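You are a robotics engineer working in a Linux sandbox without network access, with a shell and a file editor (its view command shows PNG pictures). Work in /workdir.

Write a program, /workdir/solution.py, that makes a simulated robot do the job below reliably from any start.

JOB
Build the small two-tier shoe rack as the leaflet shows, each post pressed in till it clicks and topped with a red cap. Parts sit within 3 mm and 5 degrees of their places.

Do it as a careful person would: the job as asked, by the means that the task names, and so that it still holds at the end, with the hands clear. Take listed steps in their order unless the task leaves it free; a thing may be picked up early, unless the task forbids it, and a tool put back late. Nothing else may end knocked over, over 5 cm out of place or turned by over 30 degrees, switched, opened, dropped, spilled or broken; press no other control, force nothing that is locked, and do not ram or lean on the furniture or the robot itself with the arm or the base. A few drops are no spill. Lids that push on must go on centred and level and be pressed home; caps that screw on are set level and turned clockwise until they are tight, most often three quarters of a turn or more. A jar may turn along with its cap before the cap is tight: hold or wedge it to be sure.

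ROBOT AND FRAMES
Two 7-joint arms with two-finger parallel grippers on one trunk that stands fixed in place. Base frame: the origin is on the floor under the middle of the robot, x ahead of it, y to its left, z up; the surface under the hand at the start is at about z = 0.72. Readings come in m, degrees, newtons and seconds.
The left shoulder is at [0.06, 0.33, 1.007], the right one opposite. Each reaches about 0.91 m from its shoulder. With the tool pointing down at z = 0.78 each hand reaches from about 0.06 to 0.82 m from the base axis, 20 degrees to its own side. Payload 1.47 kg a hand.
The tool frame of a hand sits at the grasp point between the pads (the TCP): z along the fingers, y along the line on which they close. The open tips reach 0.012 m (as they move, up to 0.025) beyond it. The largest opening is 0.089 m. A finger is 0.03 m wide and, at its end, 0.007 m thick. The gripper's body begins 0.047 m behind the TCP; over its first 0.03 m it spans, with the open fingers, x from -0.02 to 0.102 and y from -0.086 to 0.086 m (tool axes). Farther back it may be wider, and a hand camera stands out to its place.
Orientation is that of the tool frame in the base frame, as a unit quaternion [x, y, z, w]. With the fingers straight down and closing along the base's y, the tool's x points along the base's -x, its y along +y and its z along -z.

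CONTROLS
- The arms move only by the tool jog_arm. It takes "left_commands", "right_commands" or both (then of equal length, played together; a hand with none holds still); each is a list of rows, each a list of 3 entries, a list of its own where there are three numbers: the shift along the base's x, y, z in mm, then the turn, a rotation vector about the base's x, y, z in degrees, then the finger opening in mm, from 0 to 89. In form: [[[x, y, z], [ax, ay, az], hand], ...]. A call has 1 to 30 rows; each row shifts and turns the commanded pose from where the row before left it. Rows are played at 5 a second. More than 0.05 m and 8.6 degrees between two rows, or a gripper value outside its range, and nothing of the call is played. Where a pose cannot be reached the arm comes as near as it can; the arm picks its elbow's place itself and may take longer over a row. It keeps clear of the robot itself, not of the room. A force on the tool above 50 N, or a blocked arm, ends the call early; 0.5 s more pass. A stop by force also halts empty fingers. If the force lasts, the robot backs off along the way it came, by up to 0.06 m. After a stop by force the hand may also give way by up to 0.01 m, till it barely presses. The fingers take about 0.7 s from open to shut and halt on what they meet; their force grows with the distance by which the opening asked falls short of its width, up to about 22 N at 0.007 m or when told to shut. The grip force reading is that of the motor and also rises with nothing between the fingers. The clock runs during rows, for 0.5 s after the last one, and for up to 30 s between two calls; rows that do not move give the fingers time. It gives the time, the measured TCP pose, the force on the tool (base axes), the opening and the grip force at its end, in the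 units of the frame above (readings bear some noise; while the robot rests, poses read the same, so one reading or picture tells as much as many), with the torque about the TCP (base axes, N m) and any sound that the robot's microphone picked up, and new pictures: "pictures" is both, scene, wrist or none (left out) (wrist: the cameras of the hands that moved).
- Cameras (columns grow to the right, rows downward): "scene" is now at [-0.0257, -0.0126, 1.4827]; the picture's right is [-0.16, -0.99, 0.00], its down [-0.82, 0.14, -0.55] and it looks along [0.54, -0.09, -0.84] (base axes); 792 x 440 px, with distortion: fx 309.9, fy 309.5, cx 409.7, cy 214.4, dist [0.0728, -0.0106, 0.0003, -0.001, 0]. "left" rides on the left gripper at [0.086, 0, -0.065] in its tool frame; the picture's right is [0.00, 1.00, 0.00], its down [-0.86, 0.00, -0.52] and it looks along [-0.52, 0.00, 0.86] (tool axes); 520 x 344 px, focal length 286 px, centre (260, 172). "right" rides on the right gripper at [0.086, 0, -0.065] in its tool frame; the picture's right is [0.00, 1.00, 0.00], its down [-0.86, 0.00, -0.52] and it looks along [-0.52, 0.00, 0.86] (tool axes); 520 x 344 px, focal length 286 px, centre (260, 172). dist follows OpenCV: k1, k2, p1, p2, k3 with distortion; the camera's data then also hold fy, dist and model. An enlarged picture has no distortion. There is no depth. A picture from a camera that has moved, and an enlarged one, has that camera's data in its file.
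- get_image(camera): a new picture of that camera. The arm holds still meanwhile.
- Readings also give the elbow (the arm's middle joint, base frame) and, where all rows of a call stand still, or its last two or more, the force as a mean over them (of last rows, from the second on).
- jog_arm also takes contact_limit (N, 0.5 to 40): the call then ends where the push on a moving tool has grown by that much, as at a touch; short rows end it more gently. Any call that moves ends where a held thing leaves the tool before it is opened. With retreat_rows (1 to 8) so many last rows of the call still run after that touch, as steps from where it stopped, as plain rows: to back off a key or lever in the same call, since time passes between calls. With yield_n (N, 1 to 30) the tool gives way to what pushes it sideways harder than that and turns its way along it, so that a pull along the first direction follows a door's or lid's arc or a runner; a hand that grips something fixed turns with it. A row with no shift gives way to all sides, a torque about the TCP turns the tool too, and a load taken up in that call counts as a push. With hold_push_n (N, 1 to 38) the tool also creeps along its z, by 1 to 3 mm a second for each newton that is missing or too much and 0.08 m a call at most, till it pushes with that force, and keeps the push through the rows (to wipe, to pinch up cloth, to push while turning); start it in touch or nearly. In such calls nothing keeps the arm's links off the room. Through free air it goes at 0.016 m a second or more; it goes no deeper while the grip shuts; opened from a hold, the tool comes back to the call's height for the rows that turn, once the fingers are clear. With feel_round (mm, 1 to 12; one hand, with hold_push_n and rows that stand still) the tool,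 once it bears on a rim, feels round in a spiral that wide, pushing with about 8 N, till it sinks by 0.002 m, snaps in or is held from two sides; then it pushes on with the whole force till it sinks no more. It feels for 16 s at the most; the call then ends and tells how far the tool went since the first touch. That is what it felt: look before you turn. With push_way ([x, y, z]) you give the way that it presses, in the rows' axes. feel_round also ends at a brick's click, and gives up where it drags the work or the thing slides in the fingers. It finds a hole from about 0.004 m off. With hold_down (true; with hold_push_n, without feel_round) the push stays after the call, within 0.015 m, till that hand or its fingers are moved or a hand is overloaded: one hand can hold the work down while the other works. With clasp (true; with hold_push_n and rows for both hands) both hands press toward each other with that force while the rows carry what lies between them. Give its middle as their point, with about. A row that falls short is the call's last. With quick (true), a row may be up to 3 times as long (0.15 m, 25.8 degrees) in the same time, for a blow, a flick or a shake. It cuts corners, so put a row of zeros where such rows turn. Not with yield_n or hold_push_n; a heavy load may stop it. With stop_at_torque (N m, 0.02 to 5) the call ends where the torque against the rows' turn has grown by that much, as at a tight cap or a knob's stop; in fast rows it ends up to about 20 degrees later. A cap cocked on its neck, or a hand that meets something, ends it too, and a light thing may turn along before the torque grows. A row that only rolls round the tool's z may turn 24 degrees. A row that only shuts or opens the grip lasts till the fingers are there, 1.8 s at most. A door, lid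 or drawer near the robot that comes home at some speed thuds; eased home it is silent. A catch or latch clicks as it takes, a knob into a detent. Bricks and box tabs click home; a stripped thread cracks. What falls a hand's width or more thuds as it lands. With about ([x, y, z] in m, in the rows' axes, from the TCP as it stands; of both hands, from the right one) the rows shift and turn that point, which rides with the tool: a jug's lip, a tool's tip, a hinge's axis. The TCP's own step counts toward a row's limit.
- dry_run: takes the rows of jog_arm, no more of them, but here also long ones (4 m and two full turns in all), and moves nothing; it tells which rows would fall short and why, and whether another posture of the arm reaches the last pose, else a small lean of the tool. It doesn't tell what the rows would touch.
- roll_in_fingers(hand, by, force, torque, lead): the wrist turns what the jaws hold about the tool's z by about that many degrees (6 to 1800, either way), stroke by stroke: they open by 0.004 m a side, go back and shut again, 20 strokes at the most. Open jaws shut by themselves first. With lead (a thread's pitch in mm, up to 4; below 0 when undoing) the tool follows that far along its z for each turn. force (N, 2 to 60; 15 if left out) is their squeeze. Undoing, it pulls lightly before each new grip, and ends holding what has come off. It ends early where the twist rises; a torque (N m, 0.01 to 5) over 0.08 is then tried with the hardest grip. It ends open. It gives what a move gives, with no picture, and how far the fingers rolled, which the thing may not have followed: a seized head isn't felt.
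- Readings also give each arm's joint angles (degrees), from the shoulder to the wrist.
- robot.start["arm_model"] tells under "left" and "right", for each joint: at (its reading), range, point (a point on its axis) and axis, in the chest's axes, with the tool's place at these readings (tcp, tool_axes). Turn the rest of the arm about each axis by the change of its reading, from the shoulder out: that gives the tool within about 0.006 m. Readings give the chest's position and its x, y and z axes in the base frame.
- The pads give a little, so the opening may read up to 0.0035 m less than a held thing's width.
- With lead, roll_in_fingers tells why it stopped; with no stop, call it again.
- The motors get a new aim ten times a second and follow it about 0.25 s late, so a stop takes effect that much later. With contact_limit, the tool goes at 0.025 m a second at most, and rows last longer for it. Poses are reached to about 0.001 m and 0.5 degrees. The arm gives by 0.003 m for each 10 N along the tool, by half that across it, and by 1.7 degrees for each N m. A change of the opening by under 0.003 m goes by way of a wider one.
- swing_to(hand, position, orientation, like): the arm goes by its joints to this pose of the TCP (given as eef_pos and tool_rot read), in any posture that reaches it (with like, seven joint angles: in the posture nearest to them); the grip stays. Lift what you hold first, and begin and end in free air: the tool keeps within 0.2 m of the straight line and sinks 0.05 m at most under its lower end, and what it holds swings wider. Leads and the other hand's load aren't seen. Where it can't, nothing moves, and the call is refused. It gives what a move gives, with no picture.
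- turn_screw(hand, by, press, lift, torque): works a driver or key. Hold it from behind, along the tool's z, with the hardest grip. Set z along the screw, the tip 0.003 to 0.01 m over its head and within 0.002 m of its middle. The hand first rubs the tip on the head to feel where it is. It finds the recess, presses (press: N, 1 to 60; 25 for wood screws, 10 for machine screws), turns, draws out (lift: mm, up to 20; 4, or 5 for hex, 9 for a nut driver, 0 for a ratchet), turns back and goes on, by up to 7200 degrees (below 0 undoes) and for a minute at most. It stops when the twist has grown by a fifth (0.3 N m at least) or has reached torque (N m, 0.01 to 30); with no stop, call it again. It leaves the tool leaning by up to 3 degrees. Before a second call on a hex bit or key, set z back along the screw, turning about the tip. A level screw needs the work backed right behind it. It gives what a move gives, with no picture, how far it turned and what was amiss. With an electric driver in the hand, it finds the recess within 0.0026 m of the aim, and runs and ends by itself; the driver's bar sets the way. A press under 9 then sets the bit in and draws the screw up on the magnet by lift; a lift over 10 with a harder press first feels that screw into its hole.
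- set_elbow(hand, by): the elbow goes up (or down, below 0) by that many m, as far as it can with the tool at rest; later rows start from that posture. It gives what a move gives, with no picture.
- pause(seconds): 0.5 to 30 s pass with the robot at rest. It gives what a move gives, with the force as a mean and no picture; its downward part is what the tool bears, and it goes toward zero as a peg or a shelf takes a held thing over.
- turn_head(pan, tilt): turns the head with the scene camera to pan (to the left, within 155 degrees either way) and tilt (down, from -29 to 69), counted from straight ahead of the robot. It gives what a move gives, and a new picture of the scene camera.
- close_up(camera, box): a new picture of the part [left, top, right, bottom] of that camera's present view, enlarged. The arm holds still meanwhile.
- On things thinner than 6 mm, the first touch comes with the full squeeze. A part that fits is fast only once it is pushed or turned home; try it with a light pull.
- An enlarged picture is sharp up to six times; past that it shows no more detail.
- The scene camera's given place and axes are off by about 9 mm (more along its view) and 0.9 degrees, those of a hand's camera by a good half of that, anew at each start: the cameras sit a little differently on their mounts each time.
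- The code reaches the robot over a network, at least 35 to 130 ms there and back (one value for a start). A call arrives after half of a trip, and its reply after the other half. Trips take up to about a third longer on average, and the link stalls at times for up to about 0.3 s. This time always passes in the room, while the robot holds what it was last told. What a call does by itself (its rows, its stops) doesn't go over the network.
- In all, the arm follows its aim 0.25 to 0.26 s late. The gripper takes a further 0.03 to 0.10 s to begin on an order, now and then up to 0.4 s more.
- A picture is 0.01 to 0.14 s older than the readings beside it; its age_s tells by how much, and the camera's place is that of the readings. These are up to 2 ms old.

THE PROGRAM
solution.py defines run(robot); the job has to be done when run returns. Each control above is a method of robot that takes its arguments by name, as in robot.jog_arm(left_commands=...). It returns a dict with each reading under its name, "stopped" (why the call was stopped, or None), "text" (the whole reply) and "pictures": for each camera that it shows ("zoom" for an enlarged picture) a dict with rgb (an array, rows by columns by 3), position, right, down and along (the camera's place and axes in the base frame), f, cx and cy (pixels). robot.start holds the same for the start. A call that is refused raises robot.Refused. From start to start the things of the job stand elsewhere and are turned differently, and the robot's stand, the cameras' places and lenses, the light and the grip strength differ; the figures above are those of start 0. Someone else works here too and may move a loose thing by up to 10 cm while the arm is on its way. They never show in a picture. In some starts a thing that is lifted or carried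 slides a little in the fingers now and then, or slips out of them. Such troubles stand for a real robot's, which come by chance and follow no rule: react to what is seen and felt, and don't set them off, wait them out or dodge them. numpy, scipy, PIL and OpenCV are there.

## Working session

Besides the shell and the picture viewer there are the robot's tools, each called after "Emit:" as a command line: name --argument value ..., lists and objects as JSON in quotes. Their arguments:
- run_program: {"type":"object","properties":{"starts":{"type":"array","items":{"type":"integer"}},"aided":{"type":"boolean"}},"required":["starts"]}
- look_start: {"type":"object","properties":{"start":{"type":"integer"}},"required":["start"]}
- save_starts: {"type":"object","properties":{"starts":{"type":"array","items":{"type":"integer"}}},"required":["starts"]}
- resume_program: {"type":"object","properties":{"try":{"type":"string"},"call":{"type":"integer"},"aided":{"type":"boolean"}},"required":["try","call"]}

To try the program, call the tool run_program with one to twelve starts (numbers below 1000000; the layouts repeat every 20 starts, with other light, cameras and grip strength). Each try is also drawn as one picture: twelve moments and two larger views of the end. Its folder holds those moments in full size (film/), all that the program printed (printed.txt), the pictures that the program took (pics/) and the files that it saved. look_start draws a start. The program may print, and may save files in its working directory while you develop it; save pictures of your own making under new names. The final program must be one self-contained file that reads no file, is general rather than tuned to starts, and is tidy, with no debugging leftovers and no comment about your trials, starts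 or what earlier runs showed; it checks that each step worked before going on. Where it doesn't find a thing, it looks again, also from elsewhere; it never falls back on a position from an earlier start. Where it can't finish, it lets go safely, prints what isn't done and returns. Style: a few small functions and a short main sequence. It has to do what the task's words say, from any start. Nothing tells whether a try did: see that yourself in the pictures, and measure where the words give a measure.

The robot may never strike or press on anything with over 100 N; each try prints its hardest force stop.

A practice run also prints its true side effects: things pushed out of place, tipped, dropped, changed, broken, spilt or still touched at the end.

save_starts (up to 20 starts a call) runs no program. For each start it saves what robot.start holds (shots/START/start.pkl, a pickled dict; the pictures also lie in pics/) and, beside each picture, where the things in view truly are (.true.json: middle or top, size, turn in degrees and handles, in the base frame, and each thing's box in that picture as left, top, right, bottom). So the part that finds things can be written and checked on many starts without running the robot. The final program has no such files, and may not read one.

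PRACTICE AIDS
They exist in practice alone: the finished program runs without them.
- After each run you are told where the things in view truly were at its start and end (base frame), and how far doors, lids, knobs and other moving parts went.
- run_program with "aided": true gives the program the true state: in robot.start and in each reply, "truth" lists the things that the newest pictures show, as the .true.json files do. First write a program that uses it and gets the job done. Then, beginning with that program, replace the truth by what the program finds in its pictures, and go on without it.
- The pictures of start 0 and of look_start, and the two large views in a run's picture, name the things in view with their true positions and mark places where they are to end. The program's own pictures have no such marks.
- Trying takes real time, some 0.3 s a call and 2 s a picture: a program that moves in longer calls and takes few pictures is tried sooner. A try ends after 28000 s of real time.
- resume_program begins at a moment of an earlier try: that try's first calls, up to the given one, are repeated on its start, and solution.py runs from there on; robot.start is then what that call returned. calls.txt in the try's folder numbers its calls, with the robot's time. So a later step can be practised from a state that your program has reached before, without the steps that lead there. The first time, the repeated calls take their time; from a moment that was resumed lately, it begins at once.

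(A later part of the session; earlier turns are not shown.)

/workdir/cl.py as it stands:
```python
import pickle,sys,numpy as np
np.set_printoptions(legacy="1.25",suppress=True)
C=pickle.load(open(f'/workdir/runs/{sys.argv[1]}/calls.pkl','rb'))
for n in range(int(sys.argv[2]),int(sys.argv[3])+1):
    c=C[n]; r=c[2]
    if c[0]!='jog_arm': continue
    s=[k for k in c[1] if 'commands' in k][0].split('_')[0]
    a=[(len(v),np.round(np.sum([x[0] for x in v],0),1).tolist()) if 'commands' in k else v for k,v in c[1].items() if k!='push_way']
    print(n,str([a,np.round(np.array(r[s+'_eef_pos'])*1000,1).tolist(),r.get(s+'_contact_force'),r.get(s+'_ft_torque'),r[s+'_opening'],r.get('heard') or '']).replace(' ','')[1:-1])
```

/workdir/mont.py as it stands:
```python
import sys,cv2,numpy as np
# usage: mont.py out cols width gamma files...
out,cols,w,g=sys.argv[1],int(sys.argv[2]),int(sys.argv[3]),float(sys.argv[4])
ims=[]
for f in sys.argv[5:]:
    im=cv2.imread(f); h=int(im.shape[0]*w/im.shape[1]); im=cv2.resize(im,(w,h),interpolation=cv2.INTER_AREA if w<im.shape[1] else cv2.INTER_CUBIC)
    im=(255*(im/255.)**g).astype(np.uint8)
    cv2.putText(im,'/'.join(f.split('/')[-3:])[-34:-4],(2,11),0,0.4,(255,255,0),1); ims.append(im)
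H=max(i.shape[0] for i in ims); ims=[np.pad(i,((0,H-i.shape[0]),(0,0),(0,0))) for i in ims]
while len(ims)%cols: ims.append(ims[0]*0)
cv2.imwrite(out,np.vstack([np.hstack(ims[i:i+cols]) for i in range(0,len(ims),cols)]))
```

Emit:
run_program --starts '[60,61,62,63,64,65,66,67,68,69,70,71]'

```text
start 60: the program ran to its end; ended at 1712 s after 1057 calls; force stops 0; side effects: none; picture: runs/034_start60/film.png
truly, at the start (base frame, m): notched rail middle [0.382, -0.469, 0.742], turned 85.0 degrees; notched rail middle [0.514, -0.332, 0.742], turned 92.0 degrees; steel rod middle [0.44, 0.186, 0.747], turned 0.0 degrees; steel rod middle [0.44, 0.236, 0.747], turned 0.0 degrees; steel rod middle [0.44, 0.286, 0.747], turned 0.0 degrees; steel rod middle [0.44, 0.336, 0.747], turned 0.0 degrees; red end cap middle [0.275, -0.033, 0.742], turned -86.0 degrees; red end cap middle [0.304, 0.107, 0.742], turned -153.0 degrees; red end cap middle [0.314, -0.11, 0.742], turned -21.0 degrees; red end cap middle [0.298, -0.249, 0.742], turned -161.0 degrees; round post middle [0.34, -0.375, 0.813], turned -90.0 degrees; round post middle [0.41, -0.375, 0.813], turned -90.0 degrees; round post middle [0.48, -0.375, 0.813], turned -90.0 degrees; round post middle [0.55, -0.375, 0.813], turned -90.0 degrees; lower tier middle [0.47, -0.03, 0.752], turned -90.0 degrees; leaflet middle [0.735, -0.077, 0.853], turned -96.0 degrees
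truly, at the end (base frame, m): notched rail middle [0.47, 0.11, 0.894], turned -90.0 degrees; notched rail middle [0.472, -0.17, 0.894], turned 90.0 degrees; steel rod middle [0.449, -0.031, 0.898], turned -90.0 degrees; steel rod middle [0.537, -0.031, 0.897], turned -90.0 degrees; steel rod middle [0.493, -0.031, 0.897], turned -90.0 degrees; steel rod middle [0.405, -0.031, 0.897], turned -90.0 degrees; red end cap middle [0.576, 0.11, 0.917], turned -26.0 degrees; red end cap middle [0.576, -0.169, 0.917], turned 73.0 degrees; red end cap middle [0.499, -0.165, 0.916], turned -99.0 degrees; red end cap middle [0.366, 0.11, 0.917], turned 125.0 degrees; round post middle [0.365, 0.11, 0.838], turned 31.0 degrees; round post middle [0.575, 0.11, 0.838], turned -44.0 degrees; round post middle [0.366, -0.17, 0.838], turned -63.0 degrees; round post middle [0.576, -0.17, 0.838], turned -105.0 degrees
Trying again: a post is not in the fingers.
Trying again: a post is not where it was.
Trying again: a post is not where it was.
Trying again: a post is not where it was.
Trying again: a post lies where the fingers cannot take it.
Trying again: a post is not where it was.
Trying again: a post lies where the fingers cannot take it.
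Trying again: a post is not where it was.
Trying again: a rod is not in the fingers.
Trying again: a cap does not sit in its place.
Trying again: TEST put back.
Trying again: a cap has moved.
Trying again: a cap is not in the fingers.
Trying again: no cap was found.
Trying again: no cap was found.
Trying again: no cap was found.
Trying again: no cap was found.
Trying again: no cap was found.
Trying again: a cap is not where it was.
Trying again: no cap was found.
Trying again: no cap was found.
Trying again: no cap was found.
Trying again: a cap is not where it was.
Trying again: no cap was found.
Trying again: no cap was found.
Stopped: no cap was found.
Not fitted: 1 cap(s)

start 61: the program ran to its end; ended at 1428 s after 651 calls; force stops 0; side effects: none; picture: runs/034_start61/film.png
truly, at the start (base frame, m): notched rail middle [0.396, -0.093, 0.742], turned 81.0 degrees; notched rail middle [0.46, -0.155, 0.742], turned 90.0 degrees; steel rod middle [0.44, 0.336, 0.747], turned 0.0 degrees; steel rod middle [0.44, 0.386, 0.747], turned 0.0 degrees; steel rod middle [0.44, 0.436, 0.747], turned 0.0 degrees; steel rod middle [0.44, 0.486, 0.747], turned 0.0 degrees; red end cap middle [0.292, 0.244, 0.742], turned 38.0 degrees; red end cap middle [0.29, 0.303, 0.742], turned -3.0 degrees; red end cap middle [0.291, 0.101, 0.742], turned 103.0 degrees; red end cap middle [0.387, -0.278, 0.742], turned 56.0 degrees; round post middle [0.34, -0.225, 0.813], turned -90.0 degrees; round post middle [0.41, -0.225, 0.813], turned -90.0 degrees; round post middle [0.48, -0.225, 0.813], turned -90.0 degrees; round post middle [0.55, -0.225, 0.813], turned -90.0 degrees; lower tier middle [0.47, 0.12, 0.752], turned -90.0 degrees; shoe rack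 work board middle [0.44, 0.12, 0.734], turned -90.0 degrees
truly, at the end (base frame, m): notched rail middle [0.473, -0.023, 0.894], turned 91.0 degrees; notched rail middle [0.469, 0.256, 0.894], turned -89.0 degrees; steel rod middle [0.449, 0.115, 0.898], turned -89.0 degrees; steel rod middle [0.411, 0.115, 0.905], turned -86.0 degrees; steel rod middle [0.537, 0.118, 0.898], turned -89.0 degrees; steel rod middle [0.493, 0.116, 0.898], turned -89.0 degrees; red end cap middle [0.292, 0.244, 0.742], turned 38.0 degrees; red end cap middle [0.29, 0.303, 0.742], turned -3.0 degrees; red end cap middle [0.291, 0.101, 0.742], turned 103.0 degrees; red end cap middle [0.387, -0.278, 0.742], turned 56.0 degrees; round post middle [0.364, 0.255, 0.838], turned -61.0 degrees; round post middle [0.574, 0.258, 0.838], turned -15.0 degrees; round post middle [0.368, -0.025, 0.838], turned -14.0 degrees; round post middle [0.578, -0.022, 0.838], turned -116.0 degrees
Trying again: a rail is not in the fingers.
Trying again: a rod is not in the fingers.
Trying again: a rod is not where it was.
Trying again: a rod is not in the fingers.
Trying again: a rod is not in the fingers.
Trying again: a rod is not where it was.
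Trying again: a rod is not in the fingers.
Trying again: a rod is not where it was.
Trying again: a rod is not where it was.
Trying again: a rod is not where it was.
Trying again: a rod is not where it was.
Trying again: a rod is not in the fingers.
Trying again: a rod is not in the fingers.
Trying again: a rod does not sit in its place.
Stopped: no rod was found.
Not fitted: 1 rod(s), 4 cap(s)

start 62: the program ran to its end; ended at 1008 s after 656 calls; force stops 0; side effects: none; picture: runs/034_start62/film.png
truly, at the start (base frame, m): notched rail middle [0.478, -0.297, 0.742], turned 90.0 degrees; notched rail middle [0.51, -0.427, 0.742], turned -85.0 degrees; steel rod middle [0.44, 0.186, 0.747], turned 0.0 degrees; steel rod middle [0.44, 0.236, 0.747], turned 0.0 degrees; steel rod middle [0.44, 0.286, 0.747], turned 0.0 degrees; steel rod middle [0.44, 0.336, 0.747], turned 0.0 degrees; red end cap middle [0.305, -0.07, 0.742], turned -116.0 degrees; red end cap middle [0.314, 0.142, 0.742], turned 52.0 degrees; red end cap middle [0.287, -0.301, 0.742], turned 133.0 degrees; red end cap middle [0.498, -0.229, 0.742], turned -156.0 degrees; round post middle [0.34, -0.375, 0.813], turned -90.0 degrees; round post middle [0.41, -0.375, 0.813], turned -90.0 degrees; round post middle [0.48, -0.375, 0.813], turned -90.0 degrees; round post middle [0.55, -0.375, 0.813], turned -90.0 degrees; lower tier middle [0.47, -0.03, 0.752], turned -90.0 degrees; shoe rack work board middle [0.44, -0.03, 0.734], turned -90.0 degrees
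truly, at the end (base frame, m): notched rail middle [0.47, 0.111, 0.894], turned -90.0 degrees; notched rail middle [0.469, -0.169, 0.894], turned 90.0 degrees; steel rod middle [0.404, -0.028, 0.898], turned -90.0 degrees; steel rod middle [0.536, -0.029, 0.898], turned -90.0 degrees; steel rod middle [0.491, -0.03, 0.897], turned -90.0 degrees; steel rod middle [0.447, -0.028, 0.897], turned -90.0 degrees; red end cap middle [0.575, 0.11, 0.917], turned -25.0 degrees; red end cap middle [0.364, -0.168, 0.917], turned -114.0 degrees; red end cap middle [0.366, 0.112, 0.917], turned -167.0 degrees; red end cap middle [0.574, -0.169, 0.917], turned -67.0 degrees; round post middle [0.366, 0.112, 0.838], turned -60.0 degrees; round post middle [0.364, -0.168, 0.838], turned -177.0 degrees; round post middle [0.576, 0.111, 0.838], turned -45.0 degrees; round post middle [0.574, -0.169, 0.838], turned -121.0 degrees
Trying again: a post is not in the fingers.
Trying again: a post is not where it was.
Trying again: a rail is not in the fingers.
Trying again: a cap does not sit in its place.
Trying again: TEST put back.
Trying again: a cap is not in the fingers.
The shoe rack is built.

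start 63: the program ran to its end; ended at 2594 s after 1589 calls; force stops 0; side effects: none; picture: runs/034_start63/film.png
truly, at the start (base frame, m): notched rail middle [0.401, -0.404, 0.742], turned 84.0 degrees; notched rail middle [0.46, -0.255, 0.742], turned 90.0 degrees; steel rod middle [0.44, 0.236, 0.747], turned 0.0 degrees; steel rod middle [0.44, 0.286, 0.747], turned 0.0 degrees; steel rod middle [0.44, 0.336, 0.747], turned 0.0 degrees; steel rod middle [0.44, 0.386, 0.747], turned 0.0 degrees; red end cap middle [0.315, 0.157, 0.742], turned 41.0 degrees; red end cap middle [0.279, -0.252, 0.742], turned -88.0 degrees; red end cap middle [0.3, -0.107, 0.742], turned 93.0 degrees; red end cap middle [0.291, -0.187, 0.742], turned 141.0 degrees; round post middle [0.34, -0.325, 0.813], turned -90.0 degrees; round post middle [0.41, -0.325, 0.813], turned -90.0 degrees; round post middle [0.48, -0.325, 0.813], turned -90.0 degrees; round post middle [0.55, -0.325, 0.813], turned -90.0 degrees; lower tier middle [0.47, 0.02, 0.752], turned -90.0 degrees; shoe rack work board middle [0.44, 0.02, 0.734], turned -90.0 degrees
truly, at the end (base frame, m): notched rail middle [0.474, -0.137, 0.894], turned 90.0 degrees; notched rail middle [0.474, 0.144, 0.894], turned -90.0 degrees; steel rod middle [0.441, 0.235, 0.747], turned 0.0 degrees; steel rod middle [0.54, 0.004, 0.897], turned -90.0 degrees; steel rod middle [0.491, 0.106, 0.911], turned -61.0 degrees; steel rod middle [0.433, 0.383, 0.747], turned -1.0 degrees; red end cap middle [0.3, 0.168, 0.742], turned 42.0 degrees; red end cap middle [0.28, -0.253, 0.742], turned -88.0 degrees; red end cap middle [0.301, -0.108, 0.742], turned 93.0 degrees; red end cap middle [0.292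, -0.188, 0.742], turned 141.0 degrees; round post middle [0.369, -0.136, 0.838], turned -147.0 degrees; round post middle [0.369, 0.144, 0.838], turned -45.0 degrees; round post middle [0.579, 0.144, 0.838], turned -45.0 degrees; round post middle [0.579, -0.136, 0.838], turned -15.0 degrees
Trying again: a post is not in the fingers.
Trying again: a post is not where it was.
Trying again: a rod is not in the fingers.
Trying again: a rod would not go in.
Trying again: a rod would not go in.
Trying again: a rod would not go in.
Trying again: a rod would not go in.
Trying again: a rod would not go in.
Trying again: a rod would not go in.
Trying again: a rod would not go in.
Trying again: a rod would not go in.
Trying again: a rod would not go in.
Trying again: a rod would not go in.
Trying again: a rod would not go in.
Stopped: a rod would not go in.
Not fitted: 3 rod(s), 4 cap(s)

start 64: the program ran to its end; ended at 1445 s after 957 calls; force stops 0; side effects: tier knob1 on the floor; picture: runs/034_start64/film.png
truly, at the start (base frame, m): notched rail middle [0.383, -0.34, 0.742], turned 84.0 degrees; notched rail middle [0.46, -0.205, 0.742], turned 90.0 degrees; steel rod middle [0.44, 0.286, 0.747], turned 0.0 degrees; steel rod middle [0.44, 0.336, 0.747], turned 0.0 degrees; steel rod middle [0.44, 0.386, 0.747], turned 0.0 degrees; steel rod middle [0.44, 0.436, 0.747], turned 0.0 degrees; red end cap middle [0.352, 0.249, 0.742], turned 85.0 degrees; red end cap middle [0.295, 0.095, 0.742], turned -112.0 degrees; red end cap middle [0.276, -0.06, 0.742], turned -162.0 degrees; red end cap middle [0.504, -0.139, 0.742], turned 111.0 degrees; round post middle [0.34, -0.275, 0.813], turned -90.0 degrees; round post middle [0.41,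 -0.275, 0.813], turned -90.0 degrees; round post middle [0.48, -0.275, 0.813], turned -90.0 degrees; round post middle [0.55, -0.275, 0.813], turned -90.0 degrees; leaflet middle [0.746, 0.116, 0.853], turned -87.0 degrees; lower tier middle [0.47, 0.07, 0.752], turned -90.0 degrees
truly, at the end (base frame, m): notched rail middle [0.471, -0.07, 0.894], turned 90.0 degrees; notched rail middle [0.471, 0.21, 0.894], turned -90.0 degrees; steel rod middle [0.493, 0.071, 0.897], turned -90.0 degrees; steel rod middle [0.537, 0.069, 0.898], turned -90.0 degrees; steel rod middle [0.405, 0.069, 0.898], turned -90.0 degrees; steel rod middle [0.449, 0.07, 0.898], turned -90.0 degrees; red end cap middle [0.576, 0.21, 0.917], turned -51.0 degrees; red end cap middle [0.366, 0.21, 0.917], turned 33.0 degrees; red end cap middle [0.576, -0.069, 0.917], turned -174.0 degrees; round post middle [0.575, 0.21, 0.838], turned -60.0 degrees; round post middle [0.365, 0.21, 0.838], turned 0.0 degrees; round post middle [0.366, -0.07, 0.838], turned -30.0 degrees
Trying again: a rail is not in the fingers.
Trying again: a rail is not in the fingers.
Trying again: a rod is not in the fingers.
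Trying again: TEST put back.
Trying again: a cap is not in the fingers.
Trying again: no cap was found.
Trying again: no cap was found.
Trying again: no cap was found.
Trying again: no cap was found.
Trying again: no cap was found.
Trying again: no cap was found.
Trying again: no cap was found.
Trying again: no cap was found.
Trying again: no cap was found.
Trying again: no cap was found.
Trying again: no cap was found.
Stopped: no cap was found.
Not fitted: 1 cap(s)

start 65: the program ran to its end; ended at 1481 s after 847 calls; force stops 0; side effects: none; picture: runs/034_start65/film.png
truly, at the start (base frame, m): notched rail middle [0.51, -0.19, 0.742], turned -90.0 degrees; notched rail middle [0.675, -0.255, 0.741], turned 79.0 degrees; steel rod middle [0.49, 0.236, 0.747], turned 0.0 degrees; steel rod middle [0.49, 0.286, 0.747], turned 0.0 degrees; steel rod middle [0.49, 0.336, 0.747], turned 0.0 degrees; steel rod middle [0.49, 0.386, 0.747], turned 0.0 degrees; red end cap middle [0.331, 0.118, 0.742], turned -175.0 degrees; red end cap middle [0.336, 0.194, 0.742], turned -105.0 degrees; red end cap middle [0.369, 0.02, 0.742], turned 73.0 degrees; red end cap middle [0.347, -0.112, 0.742], turned -38.0 degrees; round post middle [0.39, -0.325, 0.813], turned -90.0 degrees; round post middle [0.46, -0.325, 0.813], turned -90.0 degrees; round post middle [0.53, -0.325, 0.813], turned -90.0 degrees; round post middle [0.6, -0.325, 0.813], turned -90.0 degrees; lower tier middle [0.52, 0.02, 0.752], turned -90.0 degrees; shoe rack work board middle [0.49, 0.02, 0.734], turned -90.0 degrees
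truly, at the end (base frame, m): notched rail middle [0.521, 0.16, 0.894], turned -90.0 degrees; notched rail middle [0.52, -0.12, 0.894], turned 90.0 degrees; steel rod middle [0.454, 0.019, 0.898], turned -90.0 degrees; steel rod middle [0.586, 0.02, 0.898], turned -90.0 degrees; steel rod middle [0.542, 0.019, 0.897], turned -90.0 degrees; steel rod middle [0.498, 0.019, 0.897], turned -90.0 degrees; red end cap middle [0.625, 0.16, 0.917], turned -55.0 degrees; red end cap middle [0.415, -0.12, 0.917], turned -102.0 degrees; red end cap middle [0.625, -0.12, 0.917], turned -131.0 degrees; red end cap middle [0.416, 0.16, 0.917], turned -170.0 degrees; round post middle [0.625, 0.16, 0.838], turned -46.0 degrees; round post middle [0.415, 0.16, 0.838], turned -75.0 degrees; round post middle [0.415, -0.12, 0.838], turned -94.0 degrees; round post middle [0.625, -0.12, 0.838], turned -30.0 degrees
Trying again: a post is not in the fingers.
Trying again: a rail is not in the fingers.
Trying again: a cap has moved.
Trying again: TEST put back.
Trying again: a cap is not in the fingers.
Trying again: a cap would not go in.
Trying again: a cap has moved.
The shoe rack is built.

start 66: the program ran to its end; ended at 803 s after 471 calls; force stops 0; side effects: none; picture: runs/034_start66/film.png
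truly, at the start (base frame, m): notched rail middle [0.46, -0.24, 0.742], turned -90.0 degrees; notched rail middle [0.537, -0.47, 0.742], turned -96.0 degrees; steel rod middle [0.44, 0.186, 0.747], turned 0.0 degrees; steel rod middle [0.44, 0.236, 0.747], turned 0.0 degrees; steel rod middle [0.44, 0.286, 0.747], turned 0.0 degrees; steel rod middle [0.44, 0.336, 0.747], turned 0.0 degrees; red end cap middle [0.283, 0.061, 0.742], turned 178.0 degrees; red end cap middle [0.304, -0.283, 0.742], turned 41.0 degrees; red end cap middle [0.317, 0.144, 0.742], turned 143.0 degrees; red end cap middle [0.287, -0.185, 0.742], turned 57.0 degrees; round post middle [0.34, -0.375, 0.813], turned -90.0 degrees; round post middle [0.41, -0.375, 0.813], turned -90.0 degrees; round post middle [0.48, -0.375, 0.813], turned -90.0 degrees; round post middle [0.55, -0.375, 0.813], turned -90.0 degrees; lower tier middle [0.47, -0.03, 0.752], turned -90.0 degrees; shoe rack work board middle [0.44, -0.03, 0.734], turned -90.0 degrees
truly, at the end (base frame, m): notched rail middle [0.375, -0.249, 0.742], turned -90.0 degrees; notched rail middle [0.488, 0.034, 0.765], turned 66.0 degrees; steel rod middle [0.44, 0.186, 0.747], turned 0.0 degrees; steel rod middle [0.44, 0.236, 0.747], turned 0.0 degrees; steel rod middle [0.44, 0.286, 0.747], turned 0.0 degrees; steel rod middle [0.44, 0.336, 0.747], turned 0.0 degrees; red end cap middle [0.283, 0.061, 0.742], turned 178.0 degrees; red end cap middle [0.304, -0.283, 0.742], turned 41.0 degrees; red end cap middle [0.317, 0.144, 0.742], turned 143.0 degrees; red end cap middle [0.287, -0.185, 0.742], turned 57.0 degrees; round post middle [0.366, 0.114, 0.838], turned -46.0 degrees; round post middle [0.362, -0.166, 0.838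], turned -160.0 degrees; round post middle [0.576, 0.111, 0.838], turned -46.0 degrees; round post middle [0.572, -0.169, 0.838], turned -37.0 degrees
Trying again: a post is not in the fingers.
Trying again: the fingers did not get down beside a rail.
Trying again: the hand did not get where it should.
Trying again: a rail is not in the fingers.
Trying again: a rail is not in the fingers.
Trying again: a rail is not in the fingers.
Trying again: a rail shows no notches.
Trying again: a rail is not in the fingers.
Trying again: a rail is not in the fingers.
Trying again: a rail is not where it was.
Trying again: a rail is not where it was.
Trying again: a rail is not where it was.
Trying again: a rail is not where it was.
Stopped: a rail is not in the fingers.
Not fitted: 2 rail(s), 4 rod(s), 4 cap(s)

start 67: the program ran to its end; ended at 688 s after 361 calls; force stops 0; side effects: none; picture: runs/034_start67/film.png
truly, at the start (base frame, m): notched rail middle [0.41, -0.14, 0.742], turned -90.0 degrees; notched rail middle [0.469, -0.227, 0.742], turned 89.0 degrees; steel rod middle [0.39, 0.286, 0.747], turned 0.0 degrees; steel rod middle [0.39, 0.336, 0.747], turned 0.0 degrees; steel rod middle [0.39, 0.386, 0.747], turned 0.0 degrees; steel rod middle [0.39, 0.436, 0.747], turned 0.0 degrees; red end cap middle [0.232, -0.147, 0.742], turned 178.0 degrees; red end cap middle [0.241, 0.211, 0.742], turned -179.0 degrees; red end cap middle [0.29, -0.228, 0.742], turned 38.0 degrees; red end cap middle [0.266, 0.032, 0.742], turned -69.0 degrees; round post middle [0.29, -0.275, 0.813], turned -90.0 degrees; round post middle [0.36, -0.275, 0.813], turned -90.0 degrees; round post middle [0.43, -0.275, 0.813], turned -90.0 degrees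; round post middle [0.5, -0.275, 0.813], turned -90.0 degrees; lower tier middle [0.42, 0.07, 0.752], turned -90.0 degrees; shoe rack work board middle [0.39, 0.07, 0.734], turned -90.0 degrees
truly, at the end (base frame, m): notched rail middle [0.427, 0.082, 0.765], turned 91.0 degrees; notched rail middle [0.42, 0.211, 0.894], turned -90.0 degrees; steel rod middle [0.39, 0.286, 0.747], turned 0.0 degrees; steel rod middle [0.39, 0.336, 0.747], turned 0.0 degrees; steel rod middle [0.39, 0.386, 0.747], turned 0.0 degrees; steel rod middle [0.39, 0.436, 0.747], turned 0.0 degrees; red end cap middle [0.232, -0.147, 0.742], turned 178.0 degrees; red end cap middle [0.241, 0.211, 0.742], turned -179.0 degrees; red end cap middle [0.29, -0.228, 0.742], turned 38.0 degrees; red end cap middle [0.266, 0.032, 0.742], turned -69.0 degrees; round post middle [0.315, 0.211, 0.838], turned -105.0 degrees; round post middle [0.525, 0.21, 0.838], turned -30.0 degrees; round post middle [0.314, -0.069, 0.838], turned -46.0 degrees; round post middle [0.524, -0.07, 0.838], turned -15.0 degrees; yellow duster middle [0.535, -0.498, 0.74], its own corners [[0.58, -0.402, 0.73], [0.55, -0.488, 0.72], [0.507, -0.59, 0.729], [0.526, -0.608, 0.747]], 19% lying open
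Trying again: a rail is not in the fingers.
Trying again: a rail shows no notches.
Trying again: a rail is not where it was.
Trying again: a rail shows no notches.
Trying again: a rail is not where it was.
Trying again: a rail shows no notches.
Trying again: a rail is not where it was.
Trying again: a rail shows no notches.
Trying again: a rail shows no notches.
Trying again: a rail shows no notches.
Trying again: a rail shows no notches.
Trying again: a rail shows no notches.
Trying again: a rail shows no notches.
Stopped: a rail is not where it was.
Not fitted: 1 rail(s), 4 rod(s), 4 cap(s)

start 68: the program ran to its end; ended at 1078 s after 655 calls; force stops 0; side effects: none; picture: runs/034_start68/film.png
truly, at the start (base frame, m): notched rail middle [0.41, -0.14, 0.742], turned -90.0 degrees; notched rail middle [0.41, -0.205, 0.742], turned 90.0 degrees; steel rod middle [0.39, 0.286, 0.747], turned 0.0 degrees; steel rod middle [0.39, 0.336, 0.747], turned 0.0 degrees; steel rod middle [0.39, 0.386, 0.747], turned 0.0 degrees; steel rod middle [0.39, 0.436, 0.747], turned 0.0 degrees; red end cap middle [0.227, 0.155, 0.742], turned -1.0 degrees; red end cap middle [0.252, 0.061, 0.742], turned 152.0 degrees; red end cap middle [0.251, 0.006, 0.742], turned -5.0 degrees; red end cap middle [0.298, -0.319, 0.742], turned 162.0 degrees; round post middle [0.29, -0.275, 0.813], turned -90.0 degrees; round post middle [0.36, -0.275, 0.813], turned -90.0 degrees; round post middle [0.43, -0.275, 0.813], turned -90.0 degrees; round post middle [0.5, -0.275, 0.813], turned -90.0 degrees; leaflet middle [0.683, 0.02, 0.853], turned -86.0 degrees; lower tier middle [0.42, 0.07, 0.752], turned -90.0 degrees
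truly, at the end (base frame, m): notched rail middle [0.42, 0.211, 0.894], turned -90.0 degrees; notched rail middle [0.422, -0.069, 0.894], turned 90.0 degrees; steel rod middle [0.355, 0.07, 0.898], turned -90.0 degrees; steel rod middle [0.487, 0.07, 0.898], turned -90.0 degrees; steel rod middle [0.443, 0.07, 0.897], turned -90.0 degrees; steel rod middle [0.399, 0.07, 0.898], turned -90.0 degrees; red end cap middle [0.315, 0.21, 0.917], turned -1.0 degrees; red end cap middle [0.525, 0.211, 0.917], turned -150.0 degrees; red end cap middle [0.316, -0.07, 0.917], turned 46.0 degrees; red end cap middle [0.527, -0.069, 0.917], turned 73.0 degrees; round post middle [0.315, 0.21, 0.838], turned -90.0 degrees; round post middle [0.525, 0.211, 0.838], turned -17.0 degrees; round post middle [0.316, -0.07, 0.838], turned -105.0 degrees; round post middle [0.526, -0.069, 0.838], turned -90.0 degrees; yellow duster middle [0.535, -0.498, 0.74], its own corners [[0.58, -0.402, 0.73], [0.55, -0.488, 0.72], [0.507, -0.59, 0.729], [0.526, -0.608, 0.747]], 19% lying open
Trying again: a post is not in the fingers.
Trying again: a rail is not in the fingers.
Trying again: a cap does not sit in its place.
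Trying again: TEST put back.
Trying again: a cap is not in the fingers.
The shoe rack is built.

start 69: the program ran to its end; ended at 3058 s after 927 calls; force stops 0; side effects: none; picture: runs/034_start69/film.png
truly, at the start (base frame, m): notched rail middle [0.736, -0.228, 0.742], turned 92.0 degrees; notched rail middle [0.733, -0.28, 0.742], turned 87.0 degrees; steel rod middle [0.59, 0.236, 0.747], turned 0.0 degrees; steel rod middle [0.59, 0.286, 0.747], turned 0.0 degrees; steel rod middle [0.59, 0.336, 0.747], turned 0.0 degrees; steel rod middle [0.59, 0.386, 0.747], turned 0.0 degrees; red end cap middle [0.445, -0.153, 0.742], turned -52.0 degrees; red end cap middle [0.459, -0.066, 0.742], turned 162.0 degrees; red end cap middle [0.453, 0.099, 0.742], turned 89.0 degrees; red end cap middle [0.436, 0.197, 0.742], turned 155.0 degrees; round post middle [0.49, -0.325, 0.813], turned -90.0 degrees; round post middle [0.56, -0.325, 0.813], turned -90.0 degrees; round post middle [0.63, -0.325, 0.813], turned -90.0 degrees; round post middle [0.7, -0.325, 0.813], turned -90.0 degrees; lower tier middle [0.62, 0.02, 0.752], turned -90.0 degrees; shoe rack work board middle [0.59, 0.02, 0.734], turned -90.0 degrees
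truly, at the end (base frame, m): notched rail middle [0.63, -0.121, 0.894], turned 92.0 degrees; notched rail middle [0.618, 0.159, 0.894], turned -88.0 degrees; steel rod middle [0.646, 0.02, 0.898], turned -88.0 degrees; steel rod middle [0.69, 0.022, 0.897], turned -88.0 degrees; steel rod middle [0.674, 0.048, 0.751], turned -92.0 degrees; steel rod middle [0.602, 0.019, 0.898], turned -88.0 degrees; red end cap middle [0.445, -0.153, 0.742], turned -52.0 degrees; red end cap middle [0.459, -0.066, 0.742], turned 162.0 degrees; red end cap middle [0.453, 0.099, 0.742], turned 89.0 degrees; red end cap middle [0.436, 0.197, 0.742], turned 155.0 degrees; round post middle [0.723, 0.163, 0.838], turned -42.0 degrees; round post middle [0.513, 0.155, 0.838], turned 35.0 degrees; round post middle [0.734, -0.117, 0.838], turned -88.0 degrees; round post middle [0.524, -0.125, 0.838], turned -149.0 degrees
Trying again: a post is not in the fingers.
Trying again: a rod is not in the fingers.
Trying again: a rod lies where the fingers cannot take it.
Trying again: a rod is not where it was.
Trying again: a rod is not where it was.
Trying again: a rod is not where it was.
Trying again: a rod is not where it was.
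Trying again: the fingers did not get down beside a rod.
Trying again: no rod was found.
Trying again: no rod was found.
Trying again: no rod was found.
Trying again: no rod was found.
Trying again: no rod was found.
Trying again: no rod was found.
Trying again: no rod was found.
Trying again: a rod is not where it was.
Trying again: no rod was found.
Trying again: no rod was found.
Trying again: no rod was found.
Trying again: no rod was found.
Stopped: a rod is not where it was.
Not fitted: 1 rod(s), 4 cap(s)

start 70: the program ran to its end; ended at 2239 s after 769 calls; force stops 2, the hardest at 62 N; side effects: none; picture: runs/034_start70/film.png
truly, at the start (base frame, m): notched rail middle [0.41, -0.19, 0.742], turned -90.0 degrees; notched rail middle [0.353, -0.254, 0.742], turned -100.0 degrees; steel rod middle [0.39, 0.236, 0.747], turned 0.0 degrees; steel rod middle [0.39, 0.286, 0.747], turned 0.0 degrees; steel rod middle [0.39, 0.336, 0.747], turned 0.0 degrees; steel rod middle [0.39, 0.386, 0.747], turned 0.0 degrees; red end cap middle [0.391, 0.452, 0.742], turned -49.0 degrees; red end cap middle [0.245, -0.066, 0.742], turned -109.0 degrees; red end cap middle [0.308, 0.2, 0.742], turned 80.0 degrees; red end cap middle [0.229, 0.132, 0.742], turned -50.0 degrees; round post middle [0.29, -0.325, 0.813], turned -90.0 degrees; round post middle [0.36, -0.325, 0.813], turned -90.0 degrees; round post middle [0.43, -0.325, 0.813], turned -90.0 degrees; round post middle [0.5, -0.325, 0.813], turned -90.0 degrees; lower tier middle [0.42, 0.02, 0.752], turned -90.0 degrees; shoe rack work board middle [0.39, 0.02, 0.734], turned -90.0 degrees
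truly, at the end (base frame, m): notched rail middle [0.426, -0.12, 0.894], turned 89.0 degrees; notched rail middle [0.429, 0.16, 0.894], turned -91.0 degrees; steel rod middle [0.406, 0.02, 0.897], turned -91.0 degrees; steel rod middle [0.493, 0.019, 0.898], turned -91.0 degrees; steel rod middle [0.45, 0.021, 0.898], turned -91.0 degrees; steel rod middle [0.438, 0.046, 0.751], turned -94.0 degrees; red end cap middle [0.391, 0.452, 0.742], turned -49.0 degrees; red end cap middle [0.245, -0.066, 0.742], turned -109.0 degrees; red end cap middle [0.308, 0.2, 0.742], turned 80.0 degrees; red end cap middle [0.229, 0.132, 0.742], turned -50.0 degrees; round post middle [0.325, 0.162, 0.838], turned 15.0 degrees; round post middle [0.32, -0.118, 0.838], turned -91.0 degrees; round post middle [0.535, 0.159, 0.838], turned 44.0 degrees; round post middle [0.53, -0.121, 0.838], turned -91.0 degrees; yellow duster middle [0.535, -0.548, 0.74], its own corners [[0.58, -0.452, 0.73], [0.55, -0.538, 0.72], [0.507, -0.64, 0.729], [0.525, -0.658, 0.747]], 19% lying open
Trying again: a rail is not in the fingers.
Trying again: a rail is not in the fingers.
Trying again: a rod is not in the fingers.
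Trying again: a rod is not where it was.
Trying again: a rod is not where it was.
Trying again: a rod is not where it was.
Trying again: the hand met something.
Trying again: the fingers did not get down beside a rod.
Trying again: a rod is not where it was.
Trying again: a rod lies where the fingers cannot take it.
Trying again: a rod lies where the fingers cannot take it.
Trying again: a rod lies where the fingers cannot take it.
Trying again: a rod lies where the fingers cannot take it.
Trying again: no rod was found.
Trying again: a rod is not where it was.
Trying again: a rod is not in the fingers.
Trying again: a rod lies where the fingers cannot take it.
Trying again: a rod is not where it was.
Trying again: a rod is not where it was.
Trying again: a rod is not where it was.
Trying again: no rod was found.
Stopped: a rod is not where it was.
Not fitted: 1 rod(s), 4 cap(s)

start 71: the program ran to its end; ended at 991 s after 642 calls; force stops 0; side effects: none; picture: runs/034_start71/film.png
truly, at the start (base frame, m): notched rail middle [0.41, -0.19, 0.742], turned -90.0 degrees; notched rail middle [0.474, -0.241, 0.742], turned -91.0 degrees; steel rod middle [0.39, 0.236, 0.747], turned 0.0 degrees; steel rod middle [0.39, 0.286, 0.747], turned 0.0 degrees; steel rod middle [0.39, 0.336, 0.747], turned 0.0 degrees; steel rod middle [0.39, 0.386, 0.747], turned 0.0 degrees; red end cap middle [0.258, 0.067, 0.742], turned 104.0 degrees; red end cap middle [0.248, 0.179, 0.742], turned 24.0 degrees; red end cap middle [0.228, 0.12, 0.742], turned -168.0 degrees; red end cap middle [0.237, -0.198, 0.742], turned 144.0 degrees; round post middle [0.29, -0.325, 0.813], turned -90.0 degrees; round post middle [0.36, -0.325, 0.813], turned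 -90.0 degrees; round post middle [0.43, -0.325, 0.813], turned -90.0 degrees; round post middle [0.5, -0.325, 0.813], turned -90.0 degrees; lower tier middle [0.42, 0.02, 0.752], turned -90.0 degrees; shoe rack work board middle [0.39, 0.02, 0.734], turned -90.0 degrees
truly, at the end (base frame, m): notched rail middle [0.422, -0.121, 0.894], turned 91.0 degrees; notched rail middle [0.419, 0.159, 0.894], turned -90.0 degrees; steel rod middle [0.354, 0.018, 0.897], turned -89.0 degrees; steel rod middle [0.486, 0.019, 0.898], turned -89.0 degrees; steel rod middle [0.442, 0.018, 0.897], turned -89.0 degrees; steel rod middle [0.398, 0.019, 0.898], turned -89.0 degrees; red end cap middle [0.524, 0.16, 0.917], turned 164.0 degrees; red end cap middle [0.317, -0.121, 0.917], turned 107.0 degrees; red end cap middle [0.527, -0.119, 0.917], turned -77.0 degrees; red end cap middle [0.314, 0.159, 0.917], turned 175.0 degrees; round post middle [0.314, 0.158, 0.838], turned -14.0 degrees; round post middle [0.317, -0.121, 0.838], turned -14.0 degrees; round post middle [0.524, 0.16, 0.838], turned -105.0 degrees; round post middle [0.527, -0.12, 0.838], turned -44.0 degrees; yellow duster middle [0.535, -0.548, 0.74], its own corners [[0.58, -0.452, 0.73], [0.55, -0.538, 0.72], [0.507, -0.64, 0.729], [0.526, -0.658, 0.747]], 19% lying open
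Trying again: a post is not in the fingers.
Trying again: a rail is not in the fingers.
Trying again: a cap does not sit in its place.
Trying again: TEST put back.
Trying again: a cap is not in the fingers.
The shoe rack is built.
```

```bash
cd /workdir; grep -h -E "DROP" runs/034_*/log.txt | wc -l; for s in 60 61 63 64 66 67 69 70; do echo "$s: $(grep DROP runs/034_start$s/log.txt | cut -c1-70 | tr '\n' '|')"; done; ls runs/034_start63/film; ./lg.sh 034_start63 330 470 60
```

```text
28
60:  56  104 DROP post 3 1.0 [104.3, 90.7, 238.3]|442  768 DROP rod 2 0.3 [-31.3, 366.2, 97.5]|666 1144 DROP cap 3 1.0 [107.7, -141.0, 241.2]|
61: 228  367 DROP rail 3 0.3 [-26.4, -192.2, 237.5]|293  481 DROP rod 3 0.3 [-4.9, 202.0, 236.5]|
63:  89  150 DROP post 3 1.0 [-105.2, 90.0, 238.5]|363  583 DROP rod 3 0.75 [2.8, 96.7, 241.6]|
64: 217  362 DROP rail 2 1.0 [-6.5, -270.7, 238.7]|348  561 DROP rod 3 0.15 [-26.8, 290.3, 238.8]|632  996 DROP cap 3 0.75 [-199.6, -0.4, 313.1]|
66: 155  228 DROP post 3 0.15 [-65.7, -317.7, 238.5]|
67: 194  303 DROP rail 3 1.0 [1.0, 138.5, 237.0]|
69: 125  224 DROP post 3 1.0 [101.4, -92.3, 241.6]|380  644 DROP rod 3 1.0 [20.7, 1.2, 242.9]|
70: 191  272 DROP rail 2 0.6 [-9.9, -214.1, 166.3]|375  541 DROP rod 3 1.0 [-22.4, -3.1, 246.0]|
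00_0s.png
01_48s.png
02_133s.png
03_212s.png
04_334s.png
05_655s.png
06_829s.png
07_1158s.png
08_1426s.png
09_1755s.png
10_2400s.png
11_2594s.png
== runs/034_start63
332 538 held 0.98 slid [0.0,-0.1,0.2] -0.3 yaw91 tilt-1
343 553 short left [-0.1,-0.3,-4.0] 0.5 J[27,19,8,93,-3,68,-54]
346 555 set True [0.8,-0.3,-0.6] F[-1.7,1.3,4.6] conf 0.81 rack [-0.6,-0.1]
350 562 PICK rod 1 left 1.11 [440,336,747] az-0.0 el0 yaw180 tilt-0 look 0.85 
361 578 picked last 1.00 0.0126
363 583 DROP rod 3 0.75 [2.8,96.7,241.6]
364 584 SETBACK a rod is not in the fingers
374 602 FELT rod False 908.8
374 602 review ro0.64
377 606 survey scene +rod[439,231] -rod[440,238] missing [0,0,1,0]
382 665 short right [0.0,2.5,3.2] 0.2 J[-8,-42,46,135,-2,77,90]
403 754 PICK rod 1 left 1.33 [440,386,747] az-0.0 el0 yaw180 tilt-0 look 0.85 
414 770 picked last 0.98 0.0123
417 773 held 0.96 slid [-0.1,-0.1,0.0] -0.2 yaw90 tilt1 roll-15
423 780 touch 924.1 3
429 791 free True [-0.68 2.67 -0.82] 928.9
433 794 held 0.98 slid [0.4,-0.0,-1.8] -6.4 yaw90 tilt-0 roll-15
435 797 short left [0.7,-0.9,4.2] 0.7 J[1,4,36,124,-12,36,-45]
439 801 touch 922.7 3
445 812 free True [-0.6 2.85 -0.71] 927.7
449 814 held 0.98 slid [0.4,-0.1,-1.1] -7.0 yaw90 tilt6 roll-15
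455 821 touch 924.5 3
461 832 free True [-0.55 2.65 -0.42] 928.2
465 835 held 0.96 slid [0.2,-0.1,-0.7] -5.3 yaw90 tilt13 roll-15
469 840 touch 923.2 3
```

```bash
cd /workdir && ./lg.sh 034_start66 150 470 110 | grep -v short
```

```text
== runs/034_start66
153 225 picked last 0.91 0.0148
155 228 DROP post 3 0.15 [-65.7,-317.7,238.5]
156 230 SETBACK a post is not in the fingers
166 246 FELT post False 908.7
168 249 survey scene +post[410,-375] missing [0,0,0,0]
173 255 PICK post 3 right 0.49 [410,-375,813] el90 yaw255 tilt-0 look 0.98 
184 272 picked last 0.98 0.0147
188 275 held 0.93 0.93 slid [0.3,-0.5,0.1] 0.1 yaw180 tilt0
202 292 set True [0.3,0.3,-0.1] F[-4.2,-1.6,9.0] conf 0.73 rack [0.9,0.3]
210 304 PICK rail 0 right 0.90 [460,-240,741] az-179.9 el-0 yaw180 tilt-0 look 0.98 
218 314 touch 777.7 4
220 317 DRAG rail [460,-240,741] az-179.9 el-0 False
220 317 SETBACK the fingers did not get down beside a rail
223 320 survey scene +rail[375,-249]-180 missing [0,0,0,0]
228 327 PICK rail 0 right 1.45 [537,-470,742] az174.2 el-0 yaw174 tilt-0 look 0.90 
239 342 picked last 0.96 0.0259
243 345 held 0.79 0.14 slid [-4.1,0.2,9.8] 0.5 yaw180 tilt0
249 353 touch 960.0 5
251 356 pressed on 6.0 {'slide': array([-0.00152,-0.00108, 0. ])}
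252 358 pressed on 18.8 {}
253 360 pressed on 9.1 {}
261 373 free True [-0.12 0.08 -0.77] 961.2
266 375 held 0.76 0.18 slid [-0.3,0.2,-0.5] 0.6 yaw180 tilt-0
271 381 SETBACK the hand did not get where it should
273 383 ! jog_arm heard: thud | stopped in row 5 (right hand): the held thing left the tool; the commanded pose is now the measured one
274 384 SETBACK a rail is not in the fingers
286 403 FELT rail False 925.9
288 407 survey scene +rail[492,27]1 missing [0,0,0,0]
294 424 PICK rail 0 left 1.22 [488,26,765] az0.6 el1 yaw1 tilt-0 look 0.67 
307 443 SETBACK a rail is not in the fingers
311 450 survey scene +rail[501,29]1 missing [0,0,0,0]
316 465 PICK rail 0 left 1.78 [488,29,764] az0.6 el-0 yaw181 tilt-0 look 0.62 
330 490 SETBACK a rail is not in the fingers
333 494 survey scene +rail[492,31]1 missing [0,0,0,0]
340 516 PICK rail 0 right 1.69 [487,30,765] az0.7 el0 yaw181 tilt-12 look 0.63 
353 536 SETBACK a rail is not in the fingers
357 542 survey scene +rail[500,33]0 missing [0,0,0,0]
362 556 SETBACK a rail shows no notches
362 556 [500,33,751] az0.5 el7 look 0.33 
366 563 survey scene +rail[500,33]0 missing [0,0,0,0]
371 577 PICK rail 0 right 1.10 [488,32,766] az0.7 el-0 yaw181 tilt-0 look 0.66 
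384 595 SETBACK a rail is not in the fingers
387 599 survey scene +rail[500,34]1 missing [0,0,0,0]
392 614 PICK rail 0 left 1.35 [488,34,766] az0.8 el-0 yaw181 tilt-0 look 0.63 
407 641 SETBACK a rail is not in the fingers
410 645 survey scene +rail[500,36]1 missing [0,0,0,0]
415 658 SETBACK a rail is not where it was
415 658 [500,36,751] az1.1 el7 look 0.18 
418 664 survey scene +rail[592,38]1 missing [0,0,0,0]
423 683 SETBACK a rail is not where it was
423 683 [592,38,731] az1.1 el0 look 0.19 
427 690 survey scene +rail[596,38]1 missing [0,0,0,0]
433 711 SETBACK a rail is not where it was
433 711 [596,38,731] az1.1 el0 look 0.06 
438 724 survey scene +rail[568,38]1 missing [0,0,0,0]
443 737 SETBACK a rail is not where it was
443 737 [568,38,731] az1.2 el0 look 0.04 
447 744 survey scene +rail[505,37]1 missing [0,0,0,0]
453 765 PICK rail 0 left 1.51 [487,35,766] az1.2 el0 yaw1 tilt-0 look 0.78 
469 795 SETBACK a rail is not in the fingers
```

```bash
cd /workdir && ./lg.sh 034_start64 215 300 30 | grep -v short; ./lg.sh 034_start70 188 275 30 | grep -v short
```

```text
== runs/034_start64
216 361 ! jog_arm heard: thud
217 362 DROP rail 2 1.0 [-6.5,-270.7,238.7]
218 364 SETBACK a rail is not in the fingers
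222 371 survey scene +rail[463,-202]0 missing [0,0,0,0]
229 391 PICK rail 0 left 1.28 [464,-202,742] az0.2 el0 yaw0 tilt-0 look 0.95 
241 413 picked last 0.93 0.0258
245 418 held 0.72 0.22 slid [0.4,0.3,-2.5] 1.3 yaw180 tilt-0
259 437 set True [0.4,-0.1,2.3] F[-1.8,1.6,4.3] conf 0.90 rack [0.5,-0.6]
264 448 PICK rail 1 right 0.68 [384,-340,741] az-5.9 el0 yaw174 tilt-0 look 0.88 
275 463 picked last 0.87 0.026
279 466 held 0.96 0.87 slid [0.0,0.3,0.2] -0.5 yaw180 tilt0
285 474 touch 942.6 5
287 478 pressed on 12.6 {'slide': array([-0.00152,-0.00068, 0. ])}
288 479 pressed on 17.9 {}
295 486 set True [0.5,0.7,-0.2] F[-1.7,0.5,5.8] conf 0.78 rack [0.6,-0.1]
== runs/034_start70
190 272 ! jog_arm heard: thud
191 272 DROP rail 2 0.6 [-9.9,-214.1,166.3]
192 274 SETBACK a rail is not in the fingers
196 278 survey scene +rail[411,-191]180 missing [0,0,0,0]
201 286 PICK rail 0 right 1.05 [353,-254,742] az169.9 el0 yaw170 tilt-0 look 0.94 
212 302 picked last 0.96 0.026
216 304 held 0.97 0.88 slid [-0.4,-0.2,1.0] 0.2 yaw180 tilt0
220 310 touch 941.8 5
222 314 pressed on 15.3 {'slide': array([-0.00148,-0.00068, 0. ])}
223 316 pressed on 17.9 {}
230 323 set True [1.0,-0.7,-1.1] F[0.0,0.2,6.1] conf 0.89 rack [1.4,0.7]
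237 341 PICK rail 1 left 0.73 [412,-191,742] az179.9 el0 yaw360 tilt-0 look 0.97 
248 357 ! jog_arm stopped in row 7 (left hand): the held thing left the tool; the commanded pose is now the measured one
249 358 SETBACK a rail is not in the fingers
254 367 survey scene +rail[417,-185]-179 missing [0,0,0,0]
259 377 PICK rail 1 left 0.73 [415,-186,742] az-179.0 el-0 yaw181 tilt-0 look 0.88 
270 393 picked last 0.90 0.0262
274 398 held 0.97 0.95 slid [-1.2,0.1,0.8] -0.1 yaw0 tilt-0
```

```bash
cd /workdir && python3 cl.py 034_start66 236 275; R=runs/034_start66; python3 mont.py m.jpg 3 640 0.7 $R/dbg_243_held0.jpg $R/dbg_243_held1.jpg $R/dbg_266_held1.jpg $R/dbg_294_look0.jpg $R/dbg_294_look1.jpg $R/v/302_zoom.jpg; ls $R | grep -E "dbg_(29|30)"; ls $R/v | grep -E "^(29|30)"
```

```text
236 [(11,[0.0,0.0,-30.0]),4],[538.2,-469.9,755.6],[0.2,0.7,0.3],[0.01,-0.02,0.01],0.0316,''
237 [(2,[0.0,0.0,0.0])],[538.3,-470.3,756.0],[0.1,-0.4,-0.1],[-0.03,-0.04,0.0],0.0259,''
238 [(6,[-1.0,0.5,45.3])],[536.4,-470.1,802.2],[-0.6,0.2,-0.6],[0.01,0.0,0.02],0.0259,''
239 [(7,[0.9,0.3,167.5])],[537.1,-471.3,968.3],[0.3,0.2,-1.1],[-0.03,0.01,0.01],0.0259,''
240 [(15,[-65.4,581.9,1.4])],[471.2,112.3,971.4],[0.9,-0.4,-0.3],[-0.03,0.06,0.02],0.0259,''
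244 [(1,[5.0,-1.6,-1.7])],[475.5,111.0,969.5],[-0.6,0.4,0.1],[0.0,0.03,-0.02],0.0259,''
245 [(1,[0.7,-0.3,-11.6])],[474.9,111.0,960.5],[-3.4,-1.0,4.0],[-0.04,-0.18,-0.03],0.0259,''
246 [(1,[0.9,-0.2,-1.8])],[474.9,111.1,960.4],[-5.3,-2.4,6.9],[-0.13,-0.13,-0.1],0.0259,''
247 [(1,[0.9,-0.3,-1.8])],[475.4,111.4,960.5],[-7.1,-2.3,10.9],[-0.1,-0.01,-0.17],0.0259,''
248 [(1,[0.5,-0.5,-1.8])],[475.8,112.2,960.3],[-8.6,-2.5,12.0],[-0.12,0.07,-0.14],0.0259,''
249 [(13,[0.0,0.0,-12.0]),5],[474.8,112.7,960.0],[-2.3,-0.6,1.3],[-0.02,-0.07,-0.06],0.0259,''
250 [(6,[0.0,0.0,0.0]),7],[474.7,113.0,959.8],[-3.8,-2.7,5.9],[-0.1,0.0,-0.08],0.0259,''
251 [(6,[-1.5,-1.1,0.0]),7],[473.7,111.6,953.8],[-0.2,0.6,-1.5],[0.06,0.04,-0.06],0.0259,''
252 [(6,[0.0,0.0,0.0]),7],[473.8,111.8,935.0],[-0.8,0.6,-0.2],[0.03,0.06,-0.02],0.0259,''
253 [(6,[0.0,0.0,0.0]),7],[473.8,112.2,925.9],[-2.1,0.2,5.6],[-0.09,0.08,-0.03],0.0259,''
254 [(6,[0.0,0.0,0.0]),7],[473.9,112.2,925.9],[-2.7,-0.6,5.2],[-0.07,0.01,-0.08],0.0259,''
255 [(6,[-1.1,-0.2,0.0]),7],[473.8,112.1,925.9],[-1.8,1.1,6.1],[-0.05,0.1,-0.07],0.0259,''
256 [(6,[0.0,0.0,0.0]),7],[473.8,112.1,925.9],[-0.5,0.4,6.8],[-0.04,0.04,-0.04],0.0259,''
257 [(5,[0.0,0.0,8.0])],[472.7,112.0,928.6],[-0.2,-0.4,-0.3],[0.02,-0.04,-0.01],0.0259,''
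258 [(5,[0.0,0.0,8.0])],[472.8,111.8,937.2],[-0.1,-0.2,-0.9],[0.02,0.01,-0.01],0.0259,''
259 [(5,[0.0,0.0,8.0])],[472.8,111.8,945.4],[-0.4,-0.1,-0.9],[0.01,-0.01,-0.01],0.0259,''
260 [(5,[0.0,0.0,8.0])],[473.1,111.8,953.1],[-0.7,-0.6,-1.9],[0.01,-0.01,0.0],0.0259,''
261 [(5,[0.0,0.0,8.0])],[472.8,111.7,961.2],[-0.2,0.2,-0.5],[-0.02,0.01,0.01],0.0259,''
262 [(2,[3.4,-1.0,8.5])],[476.3,110.4,968.8],[-0.1,0.3,-0.2],[0.0,0.0,0.03],0.0259,''
263 [(1,[-0.1,0.3,0.9])],[476.3,110.3,970.2],[-0.7,-0.2,-0.8],[0.03,-0.02,-0.02],0.0259,''
267 [(1,[1.3,2.3,-0.4])],[477.7,113.4,970.2],[0.0,0.3,0.0],[0.02,-0.03,0.02],0.0259,''
268 [(1,[-0.1,-0.8,-13.0])],[478.3,113.1,962.0],[-1.1,0.1,5.6],[-0.03,-0.05,-0.03],0.0259,''
269 [(1,[-0.5,-0.4,-3.3])],[478.2,113.2,961.9],[-0.3,-0.8,9.7],[-0.06,0.24,-0.02],0.0259,''
270 [(1,[-0.4,-0.5,-3.3])],[478.2,113.0,961.9],[0.2,0.1,12.3],[-0.04,0.28,-0.02],0.0259,''
271 [(1,[-0.4,-0.3,-3.3])],[478.0,113.4,961.9],[1.1,-0.5,16.6],[-0.03,0.33,-0.02],0.0259,''
272 [(1,[0.0,0.0,7.9])],[477.6,112.8,961.8],[2.0,1.3,6.9],[0.06,0.11,-0.03],0.0259,''
273 [(15,[65.6,-583.1,8.2])],[492.3,-13.1,957.0],[2.0,-3.2,1.0],[0.28,0.16,-0.02],0.0001,'thud'
274 [(2,[0.0,0.0,0.0])],[488.8,-8.0,956.0],[-0.8,-1.2,0.3],[0.0,0.01,0.01],0.032,''
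275 [(1,[0.0,0.0,14.1])],[488.8,-8.0,969.2],[0.9,0.8,0.1],[-0.02,-0.02,0.02],0.032,''
dbg_294_look0.jpg
dbg_294_look1.jpg
dbg_301_last0.jpg
292_zoom.jpg
294_zoom.jpg
301_zoom.jpg[ WARN:0@0.045] global loadsave.cpp:275 findDecoder imread_('runs/034_start66/v/302_zoom.jpg'): can't open/read file: check file path/integrity
Traceback (most recent call last):
  File "/workdir/mont.py", line 6, in <module>
    im=cv2.imread(f); h=int(im.shape[0]*w/im.shape[1]); im=cv2.resize(im,(w,h),interpolation=cv2.INTER_AREA if w<im.shape[1] else cv2.INTER_CUBIC)
                            ^^^^^^^^
AttributeError: 'NoneType' object has no attribute 'shape'
```

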